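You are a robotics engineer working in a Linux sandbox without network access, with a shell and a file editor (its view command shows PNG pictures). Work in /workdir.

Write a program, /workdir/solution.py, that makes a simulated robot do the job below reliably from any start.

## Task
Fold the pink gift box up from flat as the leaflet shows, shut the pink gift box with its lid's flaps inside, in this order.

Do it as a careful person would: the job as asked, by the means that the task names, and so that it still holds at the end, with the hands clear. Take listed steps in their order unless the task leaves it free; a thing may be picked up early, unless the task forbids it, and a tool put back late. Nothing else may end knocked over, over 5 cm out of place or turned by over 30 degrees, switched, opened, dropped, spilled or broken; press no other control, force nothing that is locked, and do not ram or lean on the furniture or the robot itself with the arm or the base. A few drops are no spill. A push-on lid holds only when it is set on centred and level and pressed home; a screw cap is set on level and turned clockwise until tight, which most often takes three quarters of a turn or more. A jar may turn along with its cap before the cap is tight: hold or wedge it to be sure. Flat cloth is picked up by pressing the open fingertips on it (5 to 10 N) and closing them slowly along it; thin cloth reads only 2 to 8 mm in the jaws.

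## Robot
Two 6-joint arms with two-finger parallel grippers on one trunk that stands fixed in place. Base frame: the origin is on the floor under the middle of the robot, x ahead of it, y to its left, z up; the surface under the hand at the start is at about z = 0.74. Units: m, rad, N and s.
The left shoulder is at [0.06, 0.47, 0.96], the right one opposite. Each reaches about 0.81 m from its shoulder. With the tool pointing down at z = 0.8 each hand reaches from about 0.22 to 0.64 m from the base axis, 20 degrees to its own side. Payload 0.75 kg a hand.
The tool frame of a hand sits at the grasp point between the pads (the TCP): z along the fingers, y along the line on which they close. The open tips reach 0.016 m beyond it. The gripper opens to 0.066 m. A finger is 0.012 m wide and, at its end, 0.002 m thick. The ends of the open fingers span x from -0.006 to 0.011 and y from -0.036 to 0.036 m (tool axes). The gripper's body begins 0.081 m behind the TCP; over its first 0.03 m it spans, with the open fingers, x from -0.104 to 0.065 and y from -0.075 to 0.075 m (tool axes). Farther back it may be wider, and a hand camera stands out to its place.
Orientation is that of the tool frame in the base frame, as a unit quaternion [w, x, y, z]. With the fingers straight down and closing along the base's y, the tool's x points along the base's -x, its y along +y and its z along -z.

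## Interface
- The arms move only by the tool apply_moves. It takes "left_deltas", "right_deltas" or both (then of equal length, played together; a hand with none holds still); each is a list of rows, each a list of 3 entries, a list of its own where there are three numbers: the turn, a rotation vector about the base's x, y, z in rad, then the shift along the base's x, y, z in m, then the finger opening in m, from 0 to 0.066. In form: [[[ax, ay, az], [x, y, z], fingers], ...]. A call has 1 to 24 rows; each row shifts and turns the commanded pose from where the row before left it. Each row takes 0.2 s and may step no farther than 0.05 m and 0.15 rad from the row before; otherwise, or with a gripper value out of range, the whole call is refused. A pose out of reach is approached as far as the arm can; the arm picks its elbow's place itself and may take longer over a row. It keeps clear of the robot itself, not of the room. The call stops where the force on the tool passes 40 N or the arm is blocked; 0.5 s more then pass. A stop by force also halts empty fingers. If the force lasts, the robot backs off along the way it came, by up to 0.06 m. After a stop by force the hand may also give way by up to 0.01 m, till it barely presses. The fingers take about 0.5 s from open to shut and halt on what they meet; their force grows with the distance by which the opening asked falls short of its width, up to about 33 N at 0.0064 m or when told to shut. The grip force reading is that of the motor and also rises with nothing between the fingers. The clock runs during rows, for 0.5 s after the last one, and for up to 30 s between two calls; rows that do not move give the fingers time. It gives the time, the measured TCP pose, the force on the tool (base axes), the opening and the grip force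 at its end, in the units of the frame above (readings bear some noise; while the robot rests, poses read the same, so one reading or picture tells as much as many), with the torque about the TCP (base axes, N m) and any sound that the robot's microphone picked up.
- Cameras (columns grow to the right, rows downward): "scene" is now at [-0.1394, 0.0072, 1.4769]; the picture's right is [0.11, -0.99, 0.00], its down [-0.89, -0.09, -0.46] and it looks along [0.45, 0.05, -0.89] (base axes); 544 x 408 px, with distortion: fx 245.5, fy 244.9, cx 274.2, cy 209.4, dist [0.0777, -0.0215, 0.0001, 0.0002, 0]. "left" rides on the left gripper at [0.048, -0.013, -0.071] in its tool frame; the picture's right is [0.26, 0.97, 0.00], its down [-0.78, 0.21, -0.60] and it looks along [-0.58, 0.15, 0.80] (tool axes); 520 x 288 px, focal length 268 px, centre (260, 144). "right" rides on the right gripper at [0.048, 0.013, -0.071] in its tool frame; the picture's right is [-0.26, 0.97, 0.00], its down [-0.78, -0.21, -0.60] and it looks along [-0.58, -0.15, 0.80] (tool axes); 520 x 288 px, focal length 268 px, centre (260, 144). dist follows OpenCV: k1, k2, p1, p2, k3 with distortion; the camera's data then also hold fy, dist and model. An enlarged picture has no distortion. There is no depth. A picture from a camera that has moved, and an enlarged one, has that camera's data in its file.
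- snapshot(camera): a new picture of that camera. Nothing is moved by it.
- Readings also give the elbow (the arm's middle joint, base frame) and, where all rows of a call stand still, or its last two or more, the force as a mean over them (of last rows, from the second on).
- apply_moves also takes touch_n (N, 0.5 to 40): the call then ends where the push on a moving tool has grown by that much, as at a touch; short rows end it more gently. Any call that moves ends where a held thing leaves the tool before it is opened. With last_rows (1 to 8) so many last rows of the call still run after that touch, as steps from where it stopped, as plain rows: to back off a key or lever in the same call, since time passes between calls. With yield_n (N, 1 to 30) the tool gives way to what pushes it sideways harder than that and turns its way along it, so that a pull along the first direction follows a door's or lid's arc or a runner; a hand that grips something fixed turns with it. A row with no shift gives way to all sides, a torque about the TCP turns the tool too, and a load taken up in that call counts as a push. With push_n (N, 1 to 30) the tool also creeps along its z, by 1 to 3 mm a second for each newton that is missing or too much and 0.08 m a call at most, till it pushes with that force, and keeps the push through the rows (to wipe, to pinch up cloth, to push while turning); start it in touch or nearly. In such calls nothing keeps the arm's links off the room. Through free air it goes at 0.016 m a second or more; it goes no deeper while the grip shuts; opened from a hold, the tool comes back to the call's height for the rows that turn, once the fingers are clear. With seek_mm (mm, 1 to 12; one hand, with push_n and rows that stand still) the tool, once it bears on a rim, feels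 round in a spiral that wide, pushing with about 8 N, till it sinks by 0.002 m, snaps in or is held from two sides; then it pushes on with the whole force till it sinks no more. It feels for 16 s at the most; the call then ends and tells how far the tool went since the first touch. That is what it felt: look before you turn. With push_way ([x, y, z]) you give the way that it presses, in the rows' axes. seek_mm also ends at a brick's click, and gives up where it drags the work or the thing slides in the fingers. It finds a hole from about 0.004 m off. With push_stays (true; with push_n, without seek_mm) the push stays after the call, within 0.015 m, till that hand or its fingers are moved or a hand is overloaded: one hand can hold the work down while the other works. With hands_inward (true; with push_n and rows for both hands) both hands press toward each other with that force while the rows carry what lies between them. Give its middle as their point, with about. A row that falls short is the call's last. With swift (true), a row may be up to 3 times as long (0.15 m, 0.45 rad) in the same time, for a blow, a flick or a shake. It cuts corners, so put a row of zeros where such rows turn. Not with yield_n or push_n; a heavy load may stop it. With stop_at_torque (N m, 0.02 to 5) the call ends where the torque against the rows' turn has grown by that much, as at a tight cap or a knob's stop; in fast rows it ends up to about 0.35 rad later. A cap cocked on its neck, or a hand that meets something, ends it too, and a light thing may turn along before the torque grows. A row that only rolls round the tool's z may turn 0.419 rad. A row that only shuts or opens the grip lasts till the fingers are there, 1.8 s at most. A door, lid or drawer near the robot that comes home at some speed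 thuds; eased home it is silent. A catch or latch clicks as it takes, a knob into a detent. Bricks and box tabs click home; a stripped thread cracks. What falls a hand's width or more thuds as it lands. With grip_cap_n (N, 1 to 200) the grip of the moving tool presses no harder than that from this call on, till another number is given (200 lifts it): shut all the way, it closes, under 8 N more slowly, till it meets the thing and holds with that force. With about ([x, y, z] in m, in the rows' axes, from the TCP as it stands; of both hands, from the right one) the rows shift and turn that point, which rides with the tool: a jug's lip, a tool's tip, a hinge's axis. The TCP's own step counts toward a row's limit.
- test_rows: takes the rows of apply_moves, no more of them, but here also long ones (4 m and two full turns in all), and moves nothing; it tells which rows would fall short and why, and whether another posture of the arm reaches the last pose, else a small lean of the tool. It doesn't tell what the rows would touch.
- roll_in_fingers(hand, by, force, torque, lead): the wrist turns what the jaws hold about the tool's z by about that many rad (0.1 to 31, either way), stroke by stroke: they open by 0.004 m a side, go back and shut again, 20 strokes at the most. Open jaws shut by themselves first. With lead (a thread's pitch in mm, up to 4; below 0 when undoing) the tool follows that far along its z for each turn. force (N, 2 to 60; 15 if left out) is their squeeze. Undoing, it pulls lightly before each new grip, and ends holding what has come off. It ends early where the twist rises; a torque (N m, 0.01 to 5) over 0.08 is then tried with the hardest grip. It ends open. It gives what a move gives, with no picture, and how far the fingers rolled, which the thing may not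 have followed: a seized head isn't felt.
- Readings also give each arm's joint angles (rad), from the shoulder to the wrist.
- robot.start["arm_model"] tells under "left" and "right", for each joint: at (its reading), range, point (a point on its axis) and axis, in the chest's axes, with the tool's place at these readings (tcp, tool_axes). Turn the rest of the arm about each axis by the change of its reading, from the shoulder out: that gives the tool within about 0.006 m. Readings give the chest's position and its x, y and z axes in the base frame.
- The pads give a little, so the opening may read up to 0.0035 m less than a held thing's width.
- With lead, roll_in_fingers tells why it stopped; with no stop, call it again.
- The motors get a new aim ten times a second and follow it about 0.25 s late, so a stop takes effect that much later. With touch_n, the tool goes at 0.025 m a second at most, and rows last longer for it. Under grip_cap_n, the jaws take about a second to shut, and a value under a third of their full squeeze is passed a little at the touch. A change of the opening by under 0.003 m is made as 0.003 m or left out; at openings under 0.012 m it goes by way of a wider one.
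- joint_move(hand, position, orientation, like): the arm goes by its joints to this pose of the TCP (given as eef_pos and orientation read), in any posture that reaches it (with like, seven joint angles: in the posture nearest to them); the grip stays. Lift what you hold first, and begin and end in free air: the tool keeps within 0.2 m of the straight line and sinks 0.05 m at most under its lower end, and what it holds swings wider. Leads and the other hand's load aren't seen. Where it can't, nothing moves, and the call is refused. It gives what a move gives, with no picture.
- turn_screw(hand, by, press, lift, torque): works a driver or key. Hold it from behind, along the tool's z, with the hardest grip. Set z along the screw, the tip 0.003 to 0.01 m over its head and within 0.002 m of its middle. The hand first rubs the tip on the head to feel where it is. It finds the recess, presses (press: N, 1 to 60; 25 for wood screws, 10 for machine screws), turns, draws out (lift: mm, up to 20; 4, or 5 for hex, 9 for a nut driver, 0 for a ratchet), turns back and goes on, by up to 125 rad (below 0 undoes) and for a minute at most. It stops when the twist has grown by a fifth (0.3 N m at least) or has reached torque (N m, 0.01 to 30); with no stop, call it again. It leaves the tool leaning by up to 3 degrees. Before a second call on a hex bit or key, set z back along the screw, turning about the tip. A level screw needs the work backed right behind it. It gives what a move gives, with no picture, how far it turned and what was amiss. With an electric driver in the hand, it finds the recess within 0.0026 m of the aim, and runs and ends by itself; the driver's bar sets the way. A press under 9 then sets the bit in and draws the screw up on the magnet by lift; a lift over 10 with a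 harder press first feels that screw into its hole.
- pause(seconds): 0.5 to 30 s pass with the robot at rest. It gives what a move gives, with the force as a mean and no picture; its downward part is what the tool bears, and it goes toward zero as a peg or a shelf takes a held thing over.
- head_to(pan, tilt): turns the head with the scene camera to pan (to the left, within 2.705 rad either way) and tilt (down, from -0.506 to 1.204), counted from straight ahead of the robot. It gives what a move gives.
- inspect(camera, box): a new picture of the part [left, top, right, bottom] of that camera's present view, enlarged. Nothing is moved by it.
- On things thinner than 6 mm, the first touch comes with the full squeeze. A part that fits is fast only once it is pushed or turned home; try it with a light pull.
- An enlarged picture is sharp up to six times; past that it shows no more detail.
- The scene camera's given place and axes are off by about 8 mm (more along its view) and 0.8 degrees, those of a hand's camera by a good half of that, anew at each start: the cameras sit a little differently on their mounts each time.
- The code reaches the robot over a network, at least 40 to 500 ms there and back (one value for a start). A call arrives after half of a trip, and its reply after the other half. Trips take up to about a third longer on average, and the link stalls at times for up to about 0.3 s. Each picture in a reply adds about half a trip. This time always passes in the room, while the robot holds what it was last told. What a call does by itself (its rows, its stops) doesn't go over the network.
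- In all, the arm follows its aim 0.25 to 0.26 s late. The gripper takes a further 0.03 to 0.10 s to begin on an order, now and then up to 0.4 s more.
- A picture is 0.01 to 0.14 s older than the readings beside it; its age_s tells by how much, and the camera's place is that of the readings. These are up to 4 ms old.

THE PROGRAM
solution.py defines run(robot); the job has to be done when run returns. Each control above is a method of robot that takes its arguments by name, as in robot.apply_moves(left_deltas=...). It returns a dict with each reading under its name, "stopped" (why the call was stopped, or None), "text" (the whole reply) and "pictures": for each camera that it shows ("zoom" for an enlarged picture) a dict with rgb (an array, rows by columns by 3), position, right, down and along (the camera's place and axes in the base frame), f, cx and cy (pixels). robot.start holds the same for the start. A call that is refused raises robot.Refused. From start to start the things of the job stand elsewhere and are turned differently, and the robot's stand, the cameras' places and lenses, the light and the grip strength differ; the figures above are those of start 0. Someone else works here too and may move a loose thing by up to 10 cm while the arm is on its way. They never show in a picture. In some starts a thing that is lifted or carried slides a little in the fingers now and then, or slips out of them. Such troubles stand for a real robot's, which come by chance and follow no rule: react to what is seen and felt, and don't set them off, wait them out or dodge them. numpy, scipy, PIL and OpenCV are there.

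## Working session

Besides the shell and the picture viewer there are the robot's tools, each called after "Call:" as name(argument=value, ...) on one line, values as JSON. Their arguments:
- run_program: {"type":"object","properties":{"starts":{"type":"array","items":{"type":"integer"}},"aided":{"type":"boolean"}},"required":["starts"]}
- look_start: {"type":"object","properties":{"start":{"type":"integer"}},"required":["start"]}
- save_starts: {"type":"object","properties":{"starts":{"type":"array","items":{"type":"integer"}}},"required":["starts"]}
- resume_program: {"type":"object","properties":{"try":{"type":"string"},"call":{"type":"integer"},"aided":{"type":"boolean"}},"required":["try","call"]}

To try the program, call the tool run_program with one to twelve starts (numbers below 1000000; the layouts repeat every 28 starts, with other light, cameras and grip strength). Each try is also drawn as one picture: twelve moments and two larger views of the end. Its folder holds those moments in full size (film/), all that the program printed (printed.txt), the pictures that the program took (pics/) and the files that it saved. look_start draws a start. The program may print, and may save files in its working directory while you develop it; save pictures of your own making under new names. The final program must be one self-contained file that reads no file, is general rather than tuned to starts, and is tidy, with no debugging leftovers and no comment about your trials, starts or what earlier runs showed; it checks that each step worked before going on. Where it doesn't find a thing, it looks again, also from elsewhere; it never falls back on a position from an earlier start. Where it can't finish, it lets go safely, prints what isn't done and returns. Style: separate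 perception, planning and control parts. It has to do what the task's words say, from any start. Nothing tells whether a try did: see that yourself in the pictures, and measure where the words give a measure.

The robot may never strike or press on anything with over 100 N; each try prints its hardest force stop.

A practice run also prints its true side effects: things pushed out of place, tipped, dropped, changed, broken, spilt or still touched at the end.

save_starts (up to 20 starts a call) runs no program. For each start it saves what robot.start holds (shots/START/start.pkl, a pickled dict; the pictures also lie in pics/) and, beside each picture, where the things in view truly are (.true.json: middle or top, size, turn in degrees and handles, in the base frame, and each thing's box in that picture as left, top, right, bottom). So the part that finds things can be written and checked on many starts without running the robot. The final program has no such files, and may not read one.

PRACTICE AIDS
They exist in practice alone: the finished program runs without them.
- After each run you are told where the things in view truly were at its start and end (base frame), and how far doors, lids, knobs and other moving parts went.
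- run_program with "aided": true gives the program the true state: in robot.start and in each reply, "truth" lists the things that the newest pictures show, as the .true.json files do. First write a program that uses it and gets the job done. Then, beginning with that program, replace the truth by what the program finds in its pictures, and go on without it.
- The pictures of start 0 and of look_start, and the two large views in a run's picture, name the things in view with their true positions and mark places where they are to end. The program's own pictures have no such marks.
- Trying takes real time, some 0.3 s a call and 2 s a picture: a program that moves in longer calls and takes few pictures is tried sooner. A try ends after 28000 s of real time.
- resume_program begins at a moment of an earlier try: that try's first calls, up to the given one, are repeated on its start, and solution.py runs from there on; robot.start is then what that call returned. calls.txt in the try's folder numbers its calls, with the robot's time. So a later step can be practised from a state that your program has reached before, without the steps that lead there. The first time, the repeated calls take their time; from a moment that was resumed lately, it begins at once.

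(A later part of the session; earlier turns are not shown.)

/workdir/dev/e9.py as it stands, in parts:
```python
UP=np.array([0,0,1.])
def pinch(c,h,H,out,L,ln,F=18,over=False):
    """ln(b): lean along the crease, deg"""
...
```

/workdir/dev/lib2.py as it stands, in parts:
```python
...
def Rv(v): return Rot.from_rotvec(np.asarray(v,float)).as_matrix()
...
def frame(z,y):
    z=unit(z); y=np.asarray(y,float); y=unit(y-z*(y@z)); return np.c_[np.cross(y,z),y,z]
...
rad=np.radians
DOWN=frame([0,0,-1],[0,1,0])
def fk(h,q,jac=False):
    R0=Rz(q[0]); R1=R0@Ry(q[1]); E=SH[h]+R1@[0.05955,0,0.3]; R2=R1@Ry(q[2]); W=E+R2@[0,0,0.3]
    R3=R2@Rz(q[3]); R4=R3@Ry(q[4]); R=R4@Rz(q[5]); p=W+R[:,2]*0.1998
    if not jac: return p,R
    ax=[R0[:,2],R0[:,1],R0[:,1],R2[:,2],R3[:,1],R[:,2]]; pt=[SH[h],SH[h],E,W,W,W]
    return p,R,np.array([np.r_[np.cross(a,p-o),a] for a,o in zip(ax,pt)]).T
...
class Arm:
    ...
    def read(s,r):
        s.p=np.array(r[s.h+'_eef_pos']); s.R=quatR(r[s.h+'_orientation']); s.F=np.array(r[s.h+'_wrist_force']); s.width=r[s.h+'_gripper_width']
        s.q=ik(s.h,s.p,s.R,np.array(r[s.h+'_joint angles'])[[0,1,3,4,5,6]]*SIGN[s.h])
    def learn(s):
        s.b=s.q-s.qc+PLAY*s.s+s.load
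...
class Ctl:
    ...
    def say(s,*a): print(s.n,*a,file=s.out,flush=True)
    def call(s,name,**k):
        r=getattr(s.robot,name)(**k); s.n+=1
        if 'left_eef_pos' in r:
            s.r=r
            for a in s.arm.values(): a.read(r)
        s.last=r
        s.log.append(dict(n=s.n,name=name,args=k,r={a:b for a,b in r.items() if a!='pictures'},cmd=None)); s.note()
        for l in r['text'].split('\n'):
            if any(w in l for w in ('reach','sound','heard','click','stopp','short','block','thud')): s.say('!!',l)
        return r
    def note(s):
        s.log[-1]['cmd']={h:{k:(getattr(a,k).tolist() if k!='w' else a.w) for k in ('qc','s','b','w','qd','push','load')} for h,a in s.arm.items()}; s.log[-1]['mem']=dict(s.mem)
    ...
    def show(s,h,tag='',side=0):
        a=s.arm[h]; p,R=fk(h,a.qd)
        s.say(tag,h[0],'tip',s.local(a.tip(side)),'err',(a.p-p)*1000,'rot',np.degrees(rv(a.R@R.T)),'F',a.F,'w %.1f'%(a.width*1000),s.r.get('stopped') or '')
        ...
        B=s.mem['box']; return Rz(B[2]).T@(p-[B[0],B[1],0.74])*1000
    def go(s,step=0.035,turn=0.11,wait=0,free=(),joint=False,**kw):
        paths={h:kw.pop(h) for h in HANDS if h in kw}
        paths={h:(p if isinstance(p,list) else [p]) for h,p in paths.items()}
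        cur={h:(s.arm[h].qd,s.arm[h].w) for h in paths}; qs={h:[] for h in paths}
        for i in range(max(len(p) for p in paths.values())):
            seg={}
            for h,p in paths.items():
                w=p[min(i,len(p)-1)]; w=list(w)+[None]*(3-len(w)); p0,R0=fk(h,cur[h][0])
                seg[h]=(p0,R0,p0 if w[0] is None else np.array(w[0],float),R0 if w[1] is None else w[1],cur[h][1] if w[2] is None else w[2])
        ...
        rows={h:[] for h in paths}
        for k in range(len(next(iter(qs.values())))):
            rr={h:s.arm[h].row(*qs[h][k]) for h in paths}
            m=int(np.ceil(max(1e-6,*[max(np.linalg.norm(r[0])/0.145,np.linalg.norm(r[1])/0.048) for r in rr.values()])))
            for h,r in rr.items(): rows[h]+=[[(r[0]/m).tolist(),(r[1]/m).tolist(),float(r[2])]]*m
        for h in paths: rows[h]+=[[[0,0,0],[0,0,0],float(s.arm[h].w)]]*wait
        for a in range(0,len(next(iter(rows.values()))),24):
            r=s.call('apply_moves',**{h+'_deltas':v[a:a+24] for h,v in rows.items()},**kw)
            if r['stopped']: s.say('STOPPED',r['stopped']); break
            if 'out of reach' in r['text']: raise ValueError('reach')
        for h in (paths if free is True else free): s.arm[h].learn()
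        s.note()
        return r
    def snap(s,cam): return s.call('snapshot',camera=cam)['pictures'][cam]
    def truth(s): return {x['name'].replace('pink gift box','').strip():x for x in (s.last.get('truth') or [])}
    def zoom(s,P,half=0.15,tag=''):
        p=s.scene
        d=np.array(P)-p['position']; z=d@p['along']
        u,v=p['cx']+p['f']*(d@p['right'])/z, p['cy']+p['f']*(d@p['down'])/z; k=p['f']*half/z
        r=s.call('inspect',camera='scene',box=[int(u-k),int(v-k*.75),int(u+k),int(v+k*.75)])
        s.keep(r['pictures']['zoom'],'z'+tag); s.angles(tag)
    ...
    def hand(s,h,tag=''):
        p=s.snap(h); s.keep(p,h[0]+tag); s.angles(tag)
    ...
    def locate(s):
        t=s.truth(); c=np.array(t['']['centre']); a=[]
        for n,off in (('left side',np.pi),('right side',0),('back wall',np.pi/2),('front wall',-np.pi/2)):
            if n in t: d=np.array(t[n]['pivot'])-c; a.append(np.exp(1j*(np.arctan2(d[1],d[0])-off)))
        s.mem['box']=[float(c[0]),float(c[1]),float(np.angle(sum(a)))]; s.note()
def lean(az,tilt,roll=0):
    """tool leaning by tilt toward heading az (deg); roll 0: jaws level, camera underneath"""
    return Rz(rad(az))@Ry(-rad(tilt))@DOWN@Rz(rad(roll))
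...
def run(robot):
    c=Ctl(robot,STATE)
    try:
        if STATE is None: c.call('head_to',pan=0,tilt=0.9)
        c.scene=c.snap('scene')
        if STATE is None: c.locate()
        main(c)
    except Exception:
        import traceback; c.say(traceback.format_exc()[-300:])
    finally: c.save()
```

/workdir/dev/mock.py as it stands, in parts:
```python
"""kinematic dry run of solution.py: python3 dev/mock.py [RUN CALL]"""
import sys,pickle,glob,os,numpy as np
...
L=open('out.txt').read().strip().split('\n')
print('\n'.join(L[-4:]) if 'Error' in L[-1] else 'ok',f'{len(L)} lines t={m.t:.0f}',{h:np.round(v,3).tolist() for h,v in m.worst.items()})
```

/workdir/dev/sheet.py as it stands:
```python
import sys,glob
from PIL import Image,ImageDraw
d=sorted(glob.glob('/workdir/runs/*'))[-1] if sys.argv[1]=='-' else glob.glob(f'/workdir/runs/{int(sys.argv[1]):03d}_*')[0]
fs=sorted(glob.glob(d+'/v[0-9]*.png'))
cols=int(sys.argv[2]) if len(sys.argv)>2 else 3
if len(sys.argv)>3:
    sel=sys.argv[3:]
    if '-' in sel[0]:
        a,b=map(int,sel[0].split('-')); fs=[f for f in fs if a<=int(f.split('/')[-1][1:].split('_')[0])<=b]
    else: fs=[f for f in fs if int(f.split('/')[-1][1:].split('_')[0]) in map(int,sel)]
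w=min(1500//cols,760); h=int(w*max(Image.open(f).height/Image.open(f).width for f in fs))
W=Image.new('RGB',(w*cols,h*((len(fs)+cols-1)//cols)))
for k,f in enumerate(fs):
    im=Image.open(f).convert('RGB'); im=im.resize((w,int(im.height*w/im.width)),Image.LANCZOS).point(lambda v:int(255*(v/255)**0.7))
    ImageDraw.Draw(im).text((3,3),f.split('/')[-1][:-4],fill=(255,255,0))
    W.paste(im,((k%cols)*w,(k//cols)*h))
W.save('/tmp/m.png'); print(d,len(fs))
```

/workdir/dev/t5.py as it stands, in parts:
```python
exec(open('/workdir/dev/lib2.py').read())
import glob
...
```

Call:
resume_program(try="runs/009_start0", call=16, aided=true)

```text
start 0: the program ran to its end; ended at 68 s after 42 calls; force stops 1, the hardest at 43 N; side effects: none; picture: runs/016_start0/film.png
truly, at the start (base frame, m): pink gift box middle [0.471, 0.002, 0.741], turned -1.0 degrees; pink gift box left front ear middle [0.356, -0.096, 0.741], turned to -0.0 degrees (shut 90.0, open 0.0); pink gift box inner wall middle [0.468, -0.146, 0.741], turned to 0.0 degrees (shut 90.0, open 0.0); pink gift box wall top middle [0.468, -0.122, 0.741], turned to -0.0 degrees (shut 90.0, open 0.0); pink gift box left back ear middle [0.36, 0.102, 0.741], turned to 0.0 degrees (shut 90.0, open 0.0); pink gift box front wall middle [0.469, -0.097, 0.741], turned to -0.0 degrees (shut 90.0, open 0.0); pink gift box left lid wing middle [0.372, 0.198, 0.741], turned to 0.0 degrees (shut 90.0, open 0.0); pink gift box left side middle [0.358, 0.004, 0.741], turned to 0.0 degrees (shut 90.0, open 0.0); pink gift box back wall middle [0.473, 0.1, 0.741], turned to -0.0 degrees (shut 90.0, open 0.0); pink gift box lid middle [0.475, 0.193, 0.741], turned to 0.0 degrees (shut 90.0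, open 0.0); pink gift box right front ear middle [0.582, -0.101, 0.741], turned to -0.0 degrees (shut 90.0, open 0.0); pink gift box lid flap middle [0.477, 0.281, 0.741], turned to 0.0 degrees (shut 90.0, open 0.0); pink gift box right side middle [0.584, -0.001, 0.741], turned to 0.0 degrees (shut 90.0, open 0.0); pink gift box right back ear middle [0.586, 0.097, 0.741], turned to 0.0 degrees (shut 90.0, open 0.0); pink gift box right lid wing middle [0.579, 0.193, 0.741], turned to 0.0 degrees (shut 90.0, open 0.0); leaflet middle [0.743, -0.09, 0.873], turned -89.0 degrees
truly, at the end (base frame, m): pink gift box middle [0.421, 0.009, 0.742], turned 1.0 degrees; pink gift box right lid wing middle [0.52, 0.205, 0.742], turned to 0.5 degrees (shut 90.0, open 0.0); pink gift box right back ear middle [0.532, 0.109, 0.742], turned to 1.2 degrees (shut 90.0, open 0.0); pink gift box lid middle [0.417, 0.2, 0.742], turned to 0.0 degrees (shut 90.0, open 0.0); pink gift box inner wall middle [0.425, -0.139, 0.742], turned to 0.0 degrees (shut 90.0, open 0.0); pink gift box wall top middle [0.424, -0.114, 0.741], turned to -0.0 degrees (shut 90.0, open 0.0); pink gift box front wall middle [0.424, -0.089, 0.742], turned to 0.0 degrees (shut 90.0, open 0.0); pink gift box lid flap middle [0.415, 0.289, 0.742], turned to 0.2 degrees (shut 90.0, open 0.0); pink gift box left front ear middle [0.313, -0.094, 0.751], turned to -0.2 degrees (shut 90.0, open 0.0); pink gift box back wall middle [0.419, 0.107, 0.742], turned to -0.0 degrees (shut 90.0, open 0.0); pink gift box right front ear middle [0.537, -0.089, 0.742], turned to -0.0 degrees (shut 90.0, open 0.0); pink gift box right side middle [0.535, 0.012, 0.742], turned to 0.2 degrees (shut 90.0, open 0.0); pink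 gift box left side middle [0.31, 0.006, 0.751], turned to 26.1 degrees (shut 90.0, open 0.0); pink gift box left lid wing middle [0.314, 0.2, 0.742], turned to 0.7 degrees (shut 90.0, open 0.0); pink gift box left back ear middle [0.308, 0.104, 0.751], turned to -0.0 degrees (shut 90.0, open 0.0); leaflet middle [0.743, -0.09, 0.873], turned -89.0 degrees
truly, parts that move: pink gift box left front ear turns from 90 (shut) to 0 (open) degrees: -0 at the start, -0.2 to 0.1 on the way, -0.2 at the end; pink gift box inner wall turns from 90 (shut) to 0 (open) degrees: 0 at the start, 0 to 0 on the way, 0 at the end; pink gift box wall top turns from 90 (shut) to 0 (open) degrees: -0 at the start, -0 to -0 on the way, -0 at the end; pink gift box left back ear turns from 90 (shut) to 0 (open) degrees: 0 at the start, 0 to 0 on the way, -0 at the end; pink gift box front wall turns from 90 (shut) to 0 (open) degrees: -0 at the start, -0.2 to 0.2 on the way, 0 at the end; pink gift box left lid wing turns from 90 (shut) to 0 (open) degrees: 0 at the start, 0 to 0.7 on the way, 0.7 at the end; pink gift box left side turns from 90 (shut) to 0 (open) degrees: 0 at the start, 0 to 53.6 on the way, 26.1 at the end; pink gift box back wall turns from 90 (shut) to 0 (open) degrees: -0 at the start, -0.1 to 0.7 on the way, -0 at the end
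```

```bash
cd /workdir && dev/o; python3 dev/sheet.py - 4
```

```text
21 touch r tip [-137.4 -41.2 -5.7] err [0.6 3.3 5.5] rot [0.4 -0.2 -0.6] F [-5.3 -10.2 9.7] w 65.9 
21 dz 0.5
23 box [0.427, 0.006, 0.741] 1.0 0 
24 shut r tip [-136. -42.2 -4.7] err [-0.5 2.7 -0.6] rot [0.1 -0.2 -0.2] F [3.3 5.9 8.] w 55.9 
25 box [0.427, 0.006, 0.741] 1.0 0 LS=2
26 roll r tip [-129.9 -42.3 15.7] err [3.9 -3. 0.6] rot [-1. -1. -0.] F [-3.9 -5.7 25.] w 54.3 
27 box [0.427, 0.006, 0.741] 1.0 0 LS=28
28 roll r tip [-115.7 -43.3 32.4] err [8.2 -3.9 1.9] rot [-1.4 -0.4 -0.5] F [-4.7 -7.5 26.5] w 50.5 
29 box [0.427, 0.006, 0.741] 1.0 0 LS=54
30 roll r tip [-106.1 -43.2 39.5] err [8.7 -4. 0.] rot [-0.9 -1.3 -0.7] F [-4. -5.2 26.3] w 48.6 
31 box [0.427, 0.006, 0.741] 1.0 0 LS=26
32 !! stopped in row 2 (right hand): the force on the tool passed its limit at 43 N (the readings are from after the stop); the commanded pose is now the measured one
32 STOPPED stopped in row 2 (right hand): the force on the tool passed its limit at 43 N (the readings are from after the stop); the commanded pose is now the measured one
33 open box [0.426, 0.007, 0.743] 1.0 1 BW=1 LS=26
35 up box [0.432, 0.012, 0.742] 0.0 0 LS=26 RBE=1
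37 up box [0.432, 0.012, 0.742] 0.0 0 LS=26 RBE=1
42 touch l tip [127. 199.9 0.2] err [1.7 -0.1 4.9] rot [-0.2 -0.5 0.1] F [-8.1 4.1 8.3] w 60.5 
42 dz -0.1
44 box [0.432, 0.012, 0.742] 0.0 0 LS=26 RBE=1
45 shut l tip [115.7 203.1 4.9] err [-2.1 3.1 0.5] rot [-0.3 0.3 0.1] F [10.7 -5.7 10.3] w 44.9 
46 box [0.431, 0.012, 0.742] 0.0 0 LS=26 RBE=1
47 roll l tip [112.2 206.7 11.1] err [-4.5 6.6 -0.8] rot [-0.4 0.6 0.5] F [11.4 -5. 6.7] w 44.5 
48 box [0.429, 0.013, 0.742] 1.0 0 LS=26 RBE=1
49 roll l tip [102.7 211.7 20.8] err [-6. 11.6 -2.] rot [-0.2 1.7 0.2] F [8. -1.8 6.] w 40.5 
50 box [0.425, 0.012, 0.742] 1.0 0 LS=26 RBE=1
51 roll l tip [98.2 214. 29.9] err [-3.7 13.8 -0.5] rot [-0.5 3. 0.2] F [1.2 4.3 23.9] w 39.3 
52 box [0.424, 0.01, 0.742] 1.0 0 LLW=1 LS=26 RBE=1
54 open box [0.422, 0.01, 0.742] 1.0 0 LLW=1 LS=26 RBE=1
56 up box [0.421, 0.009, 0.742] 1.0 0 LLW=1 LS=26 RBE=1
58 up box [0.421, 0.009, 0.742] 1.0 0 LLW=1 LS=26 RBE=1
/workdir/runs/016_start0 16
```

```bash
cd /workdir && python3 dev/sheet.py - 3 25 27 29 31 44 46
```

```text
/workdir/runs/016_start0 6
```

View /tmp/m.png

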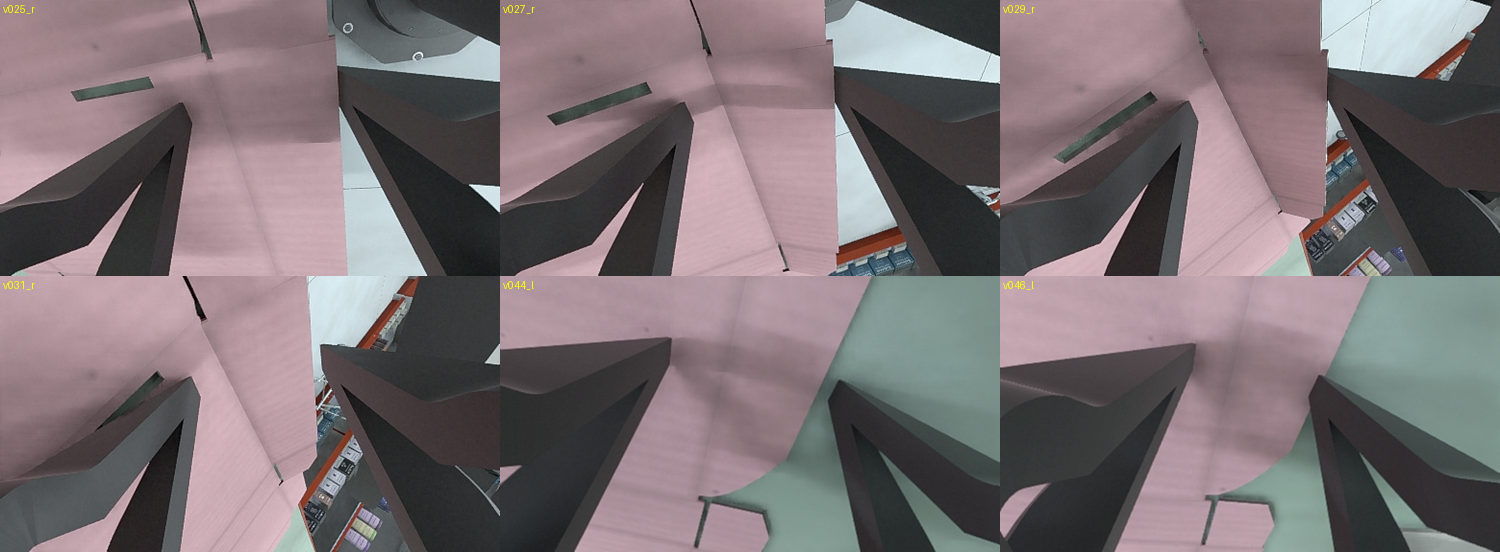

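```bash
cd /workdir && python3 - <<'EOF'
s=open('dev/lib2.py').read()
s=s.replace("""            if r['stopped']: s.say('STOPPED',r['stopped']); break
""","""            if r['stopped']:
                for h in paths: s.arm[h].reset()
                break
""")
s=s.replace("    def learn(s):","    def reset(s):\n        s.qc=s.q.copy(); s.qd=s.q.copy(); s.s=np.zeros(6); s.load=np.zeros(6); s.push=np.zeros(3)\n    def learn(s):")
s=s.replace("s.say('!!',l)","s.say('!!',l[:110])")
s=s.replace("DOWN=frame(","UP=np.array([0,0,1.])\nDOWN=frame(")
open('dev/lib2.py','w').write(s)
EOF
cat > dev/e10.py <<'EOF'
def main(c):
    P,V=c.P,c.V; c.locate(); h='right'; a=c.arm[h]
    H=P(-91.5,-45,1.5); out=V(-1,0,0); axis=np.cross(out,UP); toward=V(0,1,0)
    R1=lean(90+np.degrees(c.mem['box'][2]),25)
    def pose(al,r,w,dz=0):
        R=Rv(axis*rad(al-90))@R1; d=out*np.cos(rad(al))+UP*np.sin(rad(al))
        return H+d*r/1000+UP*dz-0.016*R[:,2],R,w
    c.go(right=pose(65,70,0.066),joint=True,free=True,wait=2); c.show(h)
    c.go(right=pose(65,25,0.066),free=True,step=0.02); c.show(h); c.hand(h)
    c.go(right=pose(65,25,0.0),wait=3); c.show(h); c.hand(h)
    cur=65
    for top in (90,110,125,140):
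        c.go(right=[pose(al,25,0,0.002) for al in np.linspace(cur,top,6)[1:]],wait=1); c.show(h); c.hand(h,str(top))
        cur=top-20
        c.go(right=pose(top,25,0.066,0.002),wait=2); c.go(right=pose(cur,25,0.066)); c.hand(h,'open')
        if top==110: c.call('pause',seconds=25); c.hand(h,'later')
        if top<140: c.go(right=pose(cur,25,0),wait=3)
    c.go(right=pose(cur,90,0.066)); c.hand(h,'off'); c.call('pause',seconds=25); c.hand(h,'later'); c.zoom(P(0,0,0),0.25)
EOF
dev/b e10 16 37
```

```text
ok 21 lines t=30 {'left': [0, 9], 'right': [0.58, 0.085]}
```

```bash
cd /workdir && for l in 5 10 15; do sed -i -E "s/R1=lean\(90\+np.degrees\(c.mem\['box'\]\[2\]\),[0-9]+\)/R1=lean(90+np.degrees(c.mem['box'][2]),$l)/" dev/e10.py; dev/b e10 16 37; done; sed -i -E "s/\[2\]\),15\)/[2]),10)/" dev/e10.py;  dev/b e10 16 37
```

```text
  File "/workdir/solution.py", line 112, in go
    if not ok(q): raise ValueError(f'{h} limit {q} at {p1*1000}')
                  ^^^^^^^^^^^^^^^^^^^^^^^^^^^^^^^^^^^^^^^^^^^^^^^
ValueError: right limit [ 0.8  1.2  0.6  0.5  1.7 -0.8] at [364.8 -34.8 776.6] 20 lines t=23 {'left': [0, 9], 'right': [0.602, 0.652]}
  File "/workdir/solution.py", line 112, in go
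    if not ok(q): raise ValueError(f'{h} limit {q} at {p1*1000}')
                  ^^^^^^^^^^^^^^^^^^^^^^^^^^^^^^^^^^^^^^^^^^^^^^^
ValueError: right limit [ 0.7  1.3  0.5  0.6  1.8 -0.8] at [368.6 -36.2 773.3] 20 lines t=23 {'left': [0, 9], 'right': [0.587, 0.515]}
  File "/workdir/solution.py", line 112, in go
    if not ok(q): raise ValueError(f'{h} limit {q} at {p1*1000}')
                  ^^^^^^^^^^^^^^^^^^^^^^^^^^^^^^^^^^^^^^^^^^^^^^^
ValueError: right limit [ 0.7  1.3  0.6  0.7  1.7 -0.8] at [371.8 -37.5 769.5] 20 lines t=23 {'left': [0, 9], 'right': [0.572, 0.377]}
  File "/workdir/solution.py", line 112, in go
    if not ok(q): raise ValueError(f'{h} limit {q} at {p1*1000}')
                  ^^^^^^^^^^^^^^^^^^^^^^^^^^^^^^^^^^^^^^^^^^^^^^^
ValueError: right limit [ 0.7  1.3  0.5  0.6  1.8 -0.8] at [368.6 -36.2 773.3] 20 lines t=23 {'left': [0, 9], 'right': [0.587, 0.515]}
```

```bash
cd /workdir && python3 - <<'EOF'
s=open('dev/e10.py').read()
s=s.replace("    def pose(al,r,w,dz=0):\n        R=Rv(axis*rad(al-90))@R1","    ln=[12]\n    def pose(al,r,w,dz=0):\n        R=Rv(axis*rad(al-90))@lean(90+np.degrees(c.mem['box'][2]),ln[0])")
s=s.replace("wait=2); c.go(right=pose(cur,25,0.066))","wait=2); ln[0]=min(35,ln[0]+10); c.go(right=pose(cur,25,0.066))")
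open('dev/e10.py','w').write(s)
EOF
dev/b e10 16 37
```

```text
ok 21 lines t=29 {'left': [0, 9], 'right': [0.551, 0.262]}
```

Call:
resume_program(try="runs/016_start0", call=37, aided=true)

```text
start 0: the program ran to its end; ended at 135 s after 36 calls; force stops 4, the hardest at 58 N; side effects: none; picture: runs/017_start0/film.png
truly, at the start (base frame, m): pink gift box middle [0.471, 0.002, 0.741], turned -1.0 degrees; pink gift box left front ear middle [0.356, -0.096, 0.741], turned to -0.0 degrees (shut 90.0, open 0.0); pink gift box inner wall middle [0.468, -0.146, 0.741], turned to 0.0 degrees (shut 90.0, open 0.0); pink gift box wall top middle [0.468, -0.122, 0.741], turned to -0.0 degrees (shut 90.0, open 0.0); pink gift box left back ear middle [0.36, 0.102, 0.741], turned to 0.0 degrees (shut 90.0, open 0.0); pink gift box front wall middle [0.469, -0.097, 0.741], turned to -0.0 degrees (shut 90.0, open 0.0); pink gift box left lid wing middle [0.372, 0.198, 0.741], turned to 0.0 degrees (shut 90.0, open 0.0); pink gift box left side middle [0.358, 0.004, 0.741], turned to 0.0 degrees (shut 90.0, open 0.0); pink gift box back wall middle [0.473, 0.1, 0.741], turned to -0.0 degrees (shut 90.0, open 0.0); pink gift box lid middle [0.475, 0.193, 0.741], turned to 0.0 degrees (shut 90.0, open 0.0); pink gift box right front ear middle [0.582, -0.101, 0.741], turned to -0.0 degrees (shut 90.0, open 0.0); pink gift box lid flap middle [0.477, 0.281, 0.741], turned to 0.0 degrees (shut 90.0, open 0.0); pink gift box right side middle [0.584, -0.001, 0.741], turned to 0.0 degrees (shut 90.0, open 0.0); pink gift box right back ear middle [0.586, 0.097, 0.741], turned to 0.0 degrees (shut 90.0, open 0.0); pink gift box right lid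 wing middle [0.579, 0.193, 0.741], turned to 0.0 degrees (shut 90.0, open 0.0); leaflet middle [0.743, -0.09, 0.873], turned -89.0 degrees
truly, at the end (base frame, m): pink gift box middle [0.492, 0.041, 0.742], turned 11.0 degrees; pink gift box left front ear middle [0.402, -0.08, 0.749], turned to -0.2 degrees (shut 90.0, open 0.0); pink gift box left side middle [0.382, 0.019, 0.749], turned to 19.5 degrees (shut 90.0, open 0.0); pink gift box lid middle [0.454, 0.228, 0.742], turned to 0.0 degrees (shut 90.0, open 0.0); pink gift box left lid wing middle [0.352, 0.211, 0.742], turned to 0.6 degrees (shut 90.0, open 0.0); pink gift box front wall middle [0.511, -0.056, 0.742], turned to 0.3 degrees (shut 90.0, open 0.0); pink gift box lid flap middle [0.437, 0.315, 0.742], turned to 0.0 degrees (shut 90.0, open 0.0); pink gift box wall top middle [0.516, -0.08, 0.742], turned to 1.3 degrees (shut 90.0, open 0.0); pink gift box left back ear middle [0.363, 0.115, 0.749], turned to -0.0 degrees (shut 90.0, open 0.0); pink gift box inner wall middle [0.521, -0.104, 0.743], turned to 0.0 degrees (shut 90.0, open 0.0); pink gift box back wall middle [0.473, 0.137, 0.741], turned to -0.0 degrees (shut 90.0, open 0.0); pink gift box right lid wing middle [0.555, 0.251, 0.742], turned to 0.3 degrees (shut 90.0, open 0.0); pink gift box right back ear middle [0.583, 0.159, 0.742], turned to 1.0 degrees (shut 90.0, open 0.0); pink gift box right front ear middle [0.622, -0.035, 0.742], turned to 0.1 degrees (shut 90.0, open 0.0); pink gift box right side middle [0.603, 0.063, 0.742], turned to 0.2 degrees (shut 90.0, open 0.0); blue vent cap middle [0.495, 0.56, 0.748], turned -90.0 degrees
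truly, parts that move: pink gift box left front ear turns from 90 (shut) to 0 (open) degrees: -0 at the start, -1.4 to 0.1 on the way, -0.2 at the end; pink gift box inner wall turns from 90 (shut) to 0 (open) degrees: 0 at the start, 0 to 0 on the way, 0 at the end; pink gift box wall top turns from 90 (shut) to 0 (open) degrees: -0 at the start, -0 to 1.8 on the way, 1.3 at the end; pink gift box left back ear turns from 90 (shut) to 0 (open) degrees: 0 at the start, 0 to 0 on the way, -0 at the end; pink gift box front wall turns from 90 (shut) to 0 (open) degrees: -0 at the start, -0.4 to 0.3 on the way, 0.3 at the end; pink gift box left lid wing turns from 90 (shut) to 0 (open) degrees: 0 at the start, 0 to 0.6 on the way, 0.6 at the end; pink gift box left side turns from 90 (shut) to 0 (open) degrees: 0 at the start, 0 to 53.6 on the way, 19.5 at the end; pink gift box back wall turns from 90 (shut) to 0 (open) degrees: -0 at the start, -0 to 0.7 on the way, -0 at the end
```

```bash
cd /workdir && dev/o; python3 dev/sheet.py - 4
```

```text
39 r tip [-103.4 -31.8 84.5] err [17.9 12.2 19.4] rot [3.2 0.2 3.1] F [3.5 9.4 -3.9] w 65.9 
40 r tip [-103.5 -45.9 26.9] err [-1.5 -1. 2.7] rot [0.1 -0.6 0.5] F [-4. -6.7 4.8] w 65.9 
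41 box [0.439, 0.017, 0.748] 2.0 4 LS=12 RBE=1
42 r tip [-101.2 -45.1 22.7] err [0.8 -0.2 -1.5] rot [0.3 -0.3 0.3] F [-3.8 -7.6 3.3] w 0.0 
43 box [0.454, 0.026, 0.742] 6.0 0 LS=20 RBE=1
44 r tip [-96.1 -52.9 20.6] err [-4.3 -6.9 -7.8] rot [-3.6 1.4 -2.2] F [-6.4 -9.3 1.8] w 0.0 
45 90 box [0.454, 0.026, 0.742] 6.0 0 LS=20 RBE=1
48 open box [0.454, 0.026, 0.742] 6.0 0 LS=20 RBE=1
50 !! stopped in row 5 (right hand): the held thing left the tool; the commanded pose is now the measured one
50 r tip [-104. -50.3 17.9] err [-0. -0. 0.] rot [-0. 0. 0.] F [1.8 3.6 -0.6] w 0.0 stopped in row 5 (right hand): the held thing left the tool; the commanded pose is now the measured one
51 110 box [0.458, 0.026, 0.742] 5.0 0 LS=20 RBE=1
54 open box [0.484, 0.038, 0.742] 11.0 0 LS=20 RBE=1
56 later box [0.484, 0.038, 0.742] 11.0 0 LS=20 RBE=1
58 r tip [-121.4 -54.7 -1.3] err [-42.8 -7.5 -24.7] rot [-11.5 5.8 1.] F [-10.7 -8.7 8.9] w 0.0 
59 125 box [0.484, 0.038, 0.742] 11.0 0 LS=20 RBE=1
60 !! stopped in row 1 (right hand): the force on the tool passed its limit at 58 N (the readings are from after the
61 !! stopped in row 7 (right hand): the force on the tool passed its limit at 51 N (the readings are from after the
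62 open box [0.484, 0.038, 0.742] 11.0 0 LS=20 RBE=1
64 r tip [-112.8 -43.7 14.3] err [-39.2 3.3 -4.7] rot [-12.6 6.6 1.6] F [-16. -10.2 32.2] w 0.0 
65 140 box [0.488, 0.039, 0.742] 10.0 0 LFE=-1 LS=20 RBE=1 WT=2
66 !! stopped in row 1 (right hand): the force on the tool passed its limit at 51 N (the readings are from after the
68 open box [0.492, 0.041, 0.742] 11.0 0 LS=20 RBE=1 WT=1
70 off box [0.492, 0.041, 0.742] 11.0 0 LS=20 RBE=1 WT=1
72 later box [0.492, 0.041, 0.742] 11.0 0 LS=20 RBE=1 WT=1
73 box [0.492, 0.041, 0.742] 11.0 0 LS=20 RBE=1 WT=1
/workdir/runs/017_start0 14
```

```bash
cd /workdir && python3 - <<'EOF'
s=open('dev/lib2.py').read()
s=s.replace("""                for h in paths: s.arm[h].reset()
                break
""","""                for h in paths: s.arm[h].reset()
                s.note()
                if 'touch_n' not in kw and not may_stop: raise ValueError('stopped')
                return r
""").replace("joint=False,**kw","joint=False,may_stop=False,**kw")
s=s.replace("import traceback; c.say(traceback.format_exc()[-300:])","import traceback; c.say(traceback.format_exc().strip().split('\\n')[-1]); c.scene=c.snap('scene'); c.zoom(c.P(0,0,0),0.25)")
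open('dev/lib2.py','w').write(s)
s=open('dev/mock.py').read()
s=s.replace("print('\\n'.join(L[-4:]) if 'Error' in L[-1] else 'ok'","print([l for l in L if 'Error' in l] or 'ok'")
open('dev/mock.py','w').write(s)
s=open('dev/e10.py').read()
s=s.replace("""    c.go(right=pose(65,70,0.066),joint=True,free=True,wait=2); c.show(h)
    c.go(right=pose(65,25,0.066),free=True,step=0.02); c.show(h); c.hand(h)
    c.go(right=pose(65,25,0.0),wait=3)""","""    a.push=0*UP; c.go(right=(a.p+0.05*UP,)); off=lambda p,d:(p[0]+d,p[1],p[2])
    c.go(right=off(pose(65,60,0.066),out*0.014),joint=True,free=True,wait=2); c.show(h)
    c.go(right=off(pose(65,22,0.066),out*0.014),free=True,step=0.02); c.show(h); c.hand(h)
    c.go(right=[pose(65,22,0.066)],step=0.005); c.hand(h)
    c.go(right=pose(65,22,0.0),wait=3)""").replace(",25,",",22,")
s=s.replace("wait=1); c.show(h); c.hand(h,str(top))","wait=1); c.show(h); c.hand(h,str(top)); assert a.width>0.0002 or c.truth()['left side']['now']>60")
open('dev/e10.py','w').write(s)
EOF
dev/b e10 16 31
```

```text
['42 AssertionError'] 10 lines t=11 {'left': [0, 9], 'right': [0.547, 0.438]}
```

Call:
resume_program(try="runs/016_start0", call=31, aided=true)

```text
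start 0: the program ran to its end; ended at 63 s after 20 calls; force stops 0; side effects: none; picture: runs/018_start0/film.png
truly, at the start (base frame, m): pink gift box middle [0.471, 0.002, 0.741], turned -1.0 degrees; pink gift box left front ear middle [0.356, -0.096, 0.741], turned to -0.0 degrees (shut 90.0, open 0.0); pink gift box inner wall middle [0.468, -0.146, 0.741], turned to 0.0 degrees (shut 90.0, open 0.0); pink gift box wall top middle [0.468, -0.122, 0.741], turned to -0.0 degrees (shut 90.0, open 0.0); pink gift box left back ear middle [0.36, 0.102, 0.741], turned to 0.0 degrees (shut 90.0, open 0.0); pink gift box front wall middle [0.469, -0.097, 0.741], turned to -0.0 degrees (shut 90.0, open 0.0); pink gift box left lid wing middle [0.372, 0.198, 0.741], turned to 0.0 degrees (shut 90.0, open 0.0); pink gift box left side middle [0.358, 0.004, 0.741], turned to 0.0 degrees (shut 90.0, open 0.0); pink gift box back wall middle [0.473, 0.1, 0.741], turned to -0.0 degrees (shut 90.0, open 0.0); pink gift box lid middle [0.475, 0.193, 0.741], turned to 0.0 degrees (shut 90.0, open 0.0); pink gift box right front ear middle [0.582, -0.101, 0.741], turned to -0.0 degrees (shut 90.0, open 0.0); pink gift box lid flap middle [0.477, 0.281, 0.741], turned to 0.0 degrees (shut 90.0, open 0.0); pink gift box right side middle [0.584, -0.001, 0.741], turned to 0.0 degrees (shut 90.0, open 0.0); pink gift box right back ear middle [0.586, 0.097, 0.741], turned to 0.0 degrees (shut 90.0, open 0.0); pink gift box right lid wing middle [0.579, 0.193, 0.741], turned to 0.0 degrees (shut 90.0, open 0.0); leaflet middle [0.743, -0.09, 0.873], turned -89.0 degrees
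truly, at the end (base frame, m): pink gift box middle [0.443, -0.002, 0.742], turned 3.0 degrees; pink gift box left side middle [0.34, -0.007, 0.76], turned to 57.3 degrees (shut 90.0, open 0.0); pink gift box left front ear middle [0.346, -0.108, 0.76], turned to -0.1 degrees (shut 90.0, open 0.0); pink gift box front wall middle [0.449, -0.1, 0.742], turned to 0.5 degrees (shut 90.0, open 0.0); pink gift box wall top middle [0.45, -0.125, 0.742], turned to 0.2 degrees (shut 90.0, open 0.0); pink gift box inner wall middle [0.452, -0.149, 0.742], turned to 0.2 degrees (shut 90.0, open 0.0); pink gift box left back ear middle [0.335, 0.09, 0.76], turned to 0.0 degrees (shut 90.0, open 0.0); pink gift box lid middle [0.433, 0.189, 0.742], turned to -0.0 degrees (shut 90.0, open 0.0); pink gift box lid flap middle [0.428, 0.278, 0.742], turned to 0.2 degrees (shut 90.0, open 0.0); pink gift box left lid wing middle [0.329, 0.186, 0.742], turned to 0.6 degrees (shut 90.0, open 0.0); pink gift box back wall middle [0.438, 0.096, 0.742], turned to 0.0 degrees (shut 90.0, open 0.0); pink gift box right lid wing middle [0.536, 0.198, 0.742], turned to 0.2 degrees (shut 90.0, open 0.0); pink gift box right side middle [0.556, 0.005, 0.742], turned to 0.6 degrees (shut 90.0, open 0.0); pink gift box right front ear middle [0.562, -0.095, 0.742], turned to 0.9 degrees (shut 90.0, open 0.0); pink gift box right back ear middle [0.551, 0.102, 0.742], turned to 1.0 degrees (shut 90.0, open 0.0); blue vent cap middle [0.495, 0.56, 0.748], turned -90.0 degrees
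truly, parts that move: pink gift box left front ear turns from 90 (shut) to 0 (open) degrees: -0 at the start, -0.1 to 0.1 on the way, -0.1 at the end; pink gift box inner wall turns from 90 (shut) to 0 (open) degrees: 0 at the start, 0 to 0.2 on the way, 0.2 at the end; pink gift box wall top turns from 90 (shut) to 0 (open) degrees: -0 at the start, -0 to 0.2 on the way, 0.2 at the end; pink gift box left back ear turns from 90 (shut) to 0 (open) degrees: 0 at the start, 0 to 0 on the way, 0 at the end; pink gift box front wall turns from 90 (shut) to 0 (open) degrees: -0 at the start, -0 to 1 on the way, 0.5 at the end; pink gift box left lid wing turns from 90 (shut) to 0 (open) degrees: 0 at the start, 0 to 0.6 on the way, 0.6 at the end; pink gift box left side turns from 90 (shut) to 0 (open) degrees: 0 at the start, 0 to 109.1 on the way, 57.3 at the end; pink gift box back wall turns from 90 (shut) to 0 (open) degrees: -0 at the start, -0 to 2.3 on the way, 0 at the end
```

```bash
cd /workdir && dev/o; python3 dev/sheet.py - 4
```

```text
34 r tip [-132. -38.4 59.7] err [-1. 6.4 3.8] rot [0.6 0.7 0.8] F [3.8 10.4 -5.2] w 65.7 
35 r tip [-115.3 -47.9 18.5] err [-0.5 -2.9 -2.9] rot [-0. -0. -0.3] F [-3.4 -6.5 3.9] w 65.7 
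36 box [0.431, -0.002, 0.742] 1.0 0 LS=26 RBE=1
38 box [0.431, -0.002, 0.742] 1.0 0 LS=26 RBE=1
39 r tip [-98.7 -42.7 24.6] err [2. 2.3 3.1] rot [-0.1 -0.5 0.8] F [-2.8 -5.6 8.7] w 4.9 
40 box [0.45, 0.002, 0.741] 2.0 0 FW=1 LS=46 RBE=1 RFE=1
41 r tip [-78.8 -44.3 35.5] err [12.2 0.9 9.9] rot [0.2 -1.7 -0.6] F [0.1 -2.3 10.1] w 2.2 
42 90 box [0.444, 0.001, 0.742] 2.0 0 FW=1 LS=85 RBE=1 RFE=1
45 open box [0.449, 0.001, 0.742] 3.0 0 FW=1 LS=41 RBE=1 RFE=1
47 r tip [-73.9 -45.1 33.7] err [9.8 0.1 9.6] rot [-0.4 -0.6 -1.1] F [-1.7 -2.4 9.9] w 2.0 
48 110 box [0.433, -0.004, 0.741] 1.0 0 LS=109 RBE=1 RFE=1
49 !! right hand out of reach, approached as far as the arm can: row 1 (row 1: the arm can't take that pose from thi
49 ValueError: reach
51 box [0.443, -0.002, 0.742] 3.0 0 LS=57 RBE=1 RFE=1
/workdir/runs/018_start0 7
```

```bash
cd /workdir && python3 - <<'EOF'
import pickle,numpy as np
np.set_printoptions(precision=3,suppress=True,linewidth=200)
L=pickle.load(open('runs/018_start0/log.pkl','rb'))
for e in L:
    if e['name']=='apply_moves' and e['n']>=39:
        print(e['n'],np.array(e['r']['right_joint angles']),np.array(e['cmd']['right']['qc']),np.array(e['cmd']['right']['b']),e['r']['right_finger_force'])
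e=[e for e in L if e['n']==49][0]
print(e['r']['text'][:600]); print(e['args'])
EOF
python3 dev/sheet.py - 3 36 40 42 45 48 51
```

```text
39 [ 1.133  0.6    0.     1.787 -0.703  0.45   0.075] [ 1.141  0.618  1.778 -0.756  0.451  0.15 ] [-0.01  -0.     0.01   0.052 -0.004 -0.055] 32.9
41 [ 0.935  0.667  0.     1.517  0.148  0.777 -0.744] [ 0.954  0.691  1.523  0.128  0.77  -0.708] [-0.01  -0.     0.01   0.052 -0.004 -0.055] 32.8
43 [ 0.941  0.684  0.     1.522  0.155  0.785 -0.738] [ 0.954  0.691  1.523  0.128  0.77  -0.708] [-0.01  -0.     0.01   0.052 -0.004 -0.055] 0.1
44 [ 1.042  0.565  0.     1.878 -0.295  0.215 -0.342] [ 1.057  0.549  1.885 -0.457  0.201 -0.181] [-0.01  -0.     0.01   0.052 -0.004 -0.055] 0.1
46 [ 1.031  0.541  0.     1.881 -0.3    0.202 -0.36 ] [ 1.057  0.549  1.885 -0.457  0.201 -0.181] [-0.01  -0.     0.01   0.052 -0.004 -0.055] 33.0
47 [ 0.771  0.782  0.     1.384  0.593  1.021 -1.059] [ 0.787  0.805  1.393  0.567  1.008 -1.042] [-0.01  -0.     0.01   0.052 -0.004 -0.055] 33.0
49 [ 0.771  0.782  0.     1.384  0.593  1.019 -1.059] [ 0.787  0.805  1.393  0.567  1.008 -1.042] [-0.01  -0.     0.01   0.052 -0.004 -0.055] 0.1
t: 61.7
left_eef_pos: [0.4043, 0.2298, 0.8858]
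left_orientation: [0.031, -0.018, 0.999, 0.013]
left_wrist_force: [1.2, -0.6, -0.4]
left_mean force: [1.14, -0.89, -1.2]
left_moment: [0.0, -0.02, 0.02]
left_gripper_width: 0.0659
left_finger_force: 0.0
left_joint angles: [0.637, 0.311, 0.0, 1.754, -0.068, 1.045, 0.707]
left_elbow: [0.1789, 0.3819, 1.2271]
right_eef_pos: [0.3591, -0.0464, 0.7878]
right_orientation: [0.015, -0.661, 0.709, 0.247]
right_wrist_force: [3.0, 2.6, 0.1]
right_mean force: [2.8, 2.25, -0.17]
right_moment: [-0.06, 0.18, 0.06]
right_gripper_width: 0.0659
right_finger_force: 0
{'right_deltas': [[[-2.6818145292587207e-16, -3.2794537526092095e-16, 3.1394223071630337e-16], [5.551115123125783e-17, -6.938893903907228e-17, 0.0], 0.066], [[0, 0, 0], [0, 0, 0], 0.066], [[0, 0, 0], [0, 0, 0], 0.066]]}
/workdir/runs/018_start0 6
```

View /tmp/m.png

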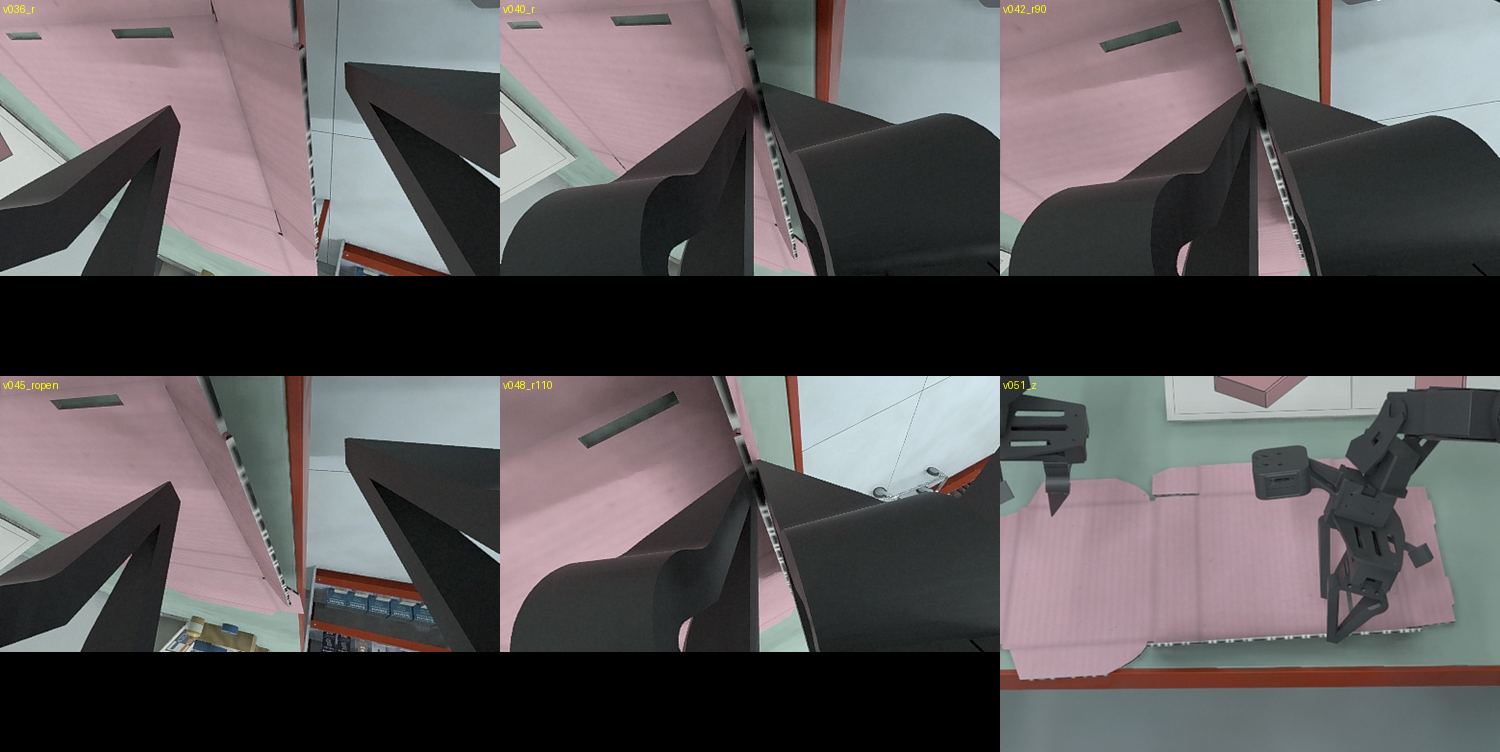

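```bash
cd /workdir && python3 - <<'EOF'
import pickle,numpy as np
L=pickle.load(open('runs/018_start0/log.pkl','rb'))
e=[e for e in L if e['n']==49][0]
print([l for l in e['r']['text'].split('\n') if 'reach' in l]); print(e['r']['right_elbow'])
import sys; sys.path.insert(0,'.'); import solution as S
q=np.array(e['cmd']['right']['qc']); print(S.fk('right',q)[0]*1000, e['r']['right_eef_pos']); print(list(e['r'].keys()))
EOF
```

```text
["right hand out of reach, approached as far as the arm can: row 1 (row 1: the arm can't take that pose from this posture; short by 0.0 m and 0.052 rad)"]
[0.2418, -0.2929, 1.1312]
[350.6 -49.7 770.6] [0.3591, -0.0464, 0.7878]
['stopped', 'text', 't', 'left_eef_pos', 'left_orientation', 'left_wrist_force', 'left_mean force', 'left_moment', 'left_gripper_width', 'left_finger_force', 'left_joint angles', 'left_elbow', 'right_eef_pos', 'right_orientation', 'right_wrist_force', 'right_mean force', 'right_moment', 'right_gripper_width', 'right_finger_force', 'right_joint angles', 'right_elbow', 'right hand out of reach, approached as far as the arm can', "right joints allow a turn about the tool's z of", 'chest position', 'chest axes', 'head pan, tilt', 'truth']
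```

```bash
cd /workdir && python3 - <<'EOF'
s=open('dev/lib2.py').read()
s=s.replace("if 'out of reach' in r['text']: raise ValueError('reach')","if 'out of reach' in r['text'] and 'short by 0.0 m' not in r['text']: raise ValueError('reach')")
s=s.replace("if any(w in l for w in ('reach','sound','heard','click','stopp','short','block','thud')): s.say('!!',l[:110])","if any(w in l for w in ('reach','sound','heard','click','stopp','short','block','thud')): s.say('!!',l.replace('out of reach, approached as far as the arm can','').replace('(the readings are from after the stop); the commanded pose is now the measured one','')[:150])")
open('dev/lib2.py','w').write(s)
EOF
cat > dev/e11.py <<'EOF'
def main(c):
    P,V=c.P,c.V; c.hand('right'); c.locate(); h='right'; a=c.arm[h]
    def pose(al,r,w,ln,off=0,dz=0):
        H=P(-91.5,-45,1.5); out=V(-1,0,0); axis=np.cross(out,UP)
        R=Rv(axis*rad(al-90))@lean(90+np.degrees(c.mem['box'][2]),ln); d=out*np.cos(rad(al))+UP*np.sin(rad(al))
        return H+d*r/1000+UP*dz+out*off-0.016*R[:,2],R,w
    c.call('pause',seconds=30); c.hand(h,'held')
    c.go(right=(a.p+V(-0.015,0,0.0),a.R,0.066),wait=2); c.go(right=(a.p+V(-0.01,0,0.04),)); c.hand(h,'off'); c.call('pause',seconds=30); c.hand(h,'later')
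    for top in (125,150):
        c.locate()
        c.go(right=pose(95,70,0.066,32,0.012),joint=True,free=True,wait=2)
        c.go(right=pose(95,24,0.066,32,0.012),free=True); c.go(right=pose(95,24,0,32),wait=3); c.show(h); c.hand(h)
        c.go(right=[pose(al,24,0,32,dz=0.002) for al in np.linspace(95,top,6)[1:]],wait=1,may_stop=True); c.show(h); c.hand(h,str(top))
        c.go(right=(a.p+V(-0.015,0,0.005),a.R,0.066),wait=2); c.go(right=(a.p+V(-0.01,0,0.05),)); c.hand(h,'off')
EOF
dev/b e11 18 48
```

```text
['70 ValueError: right limit [ 0.6  1.2  0.9  1.   1.6 -1. ] at [375.3 -58.9 762.3]'] 13 lines t=14 {'left': [0, 9], 'right': [0.512, 0.567]}
```

```bash
cd /workdir && sed -i 's/,32/,42/g; s/(125,150)/(125,146)/' dev/e11.py && dev/b e11 18 48
```

```text
ok 14 lines t=19 {'left': [0, 9], 'right': [0.531, 0.584]}
```

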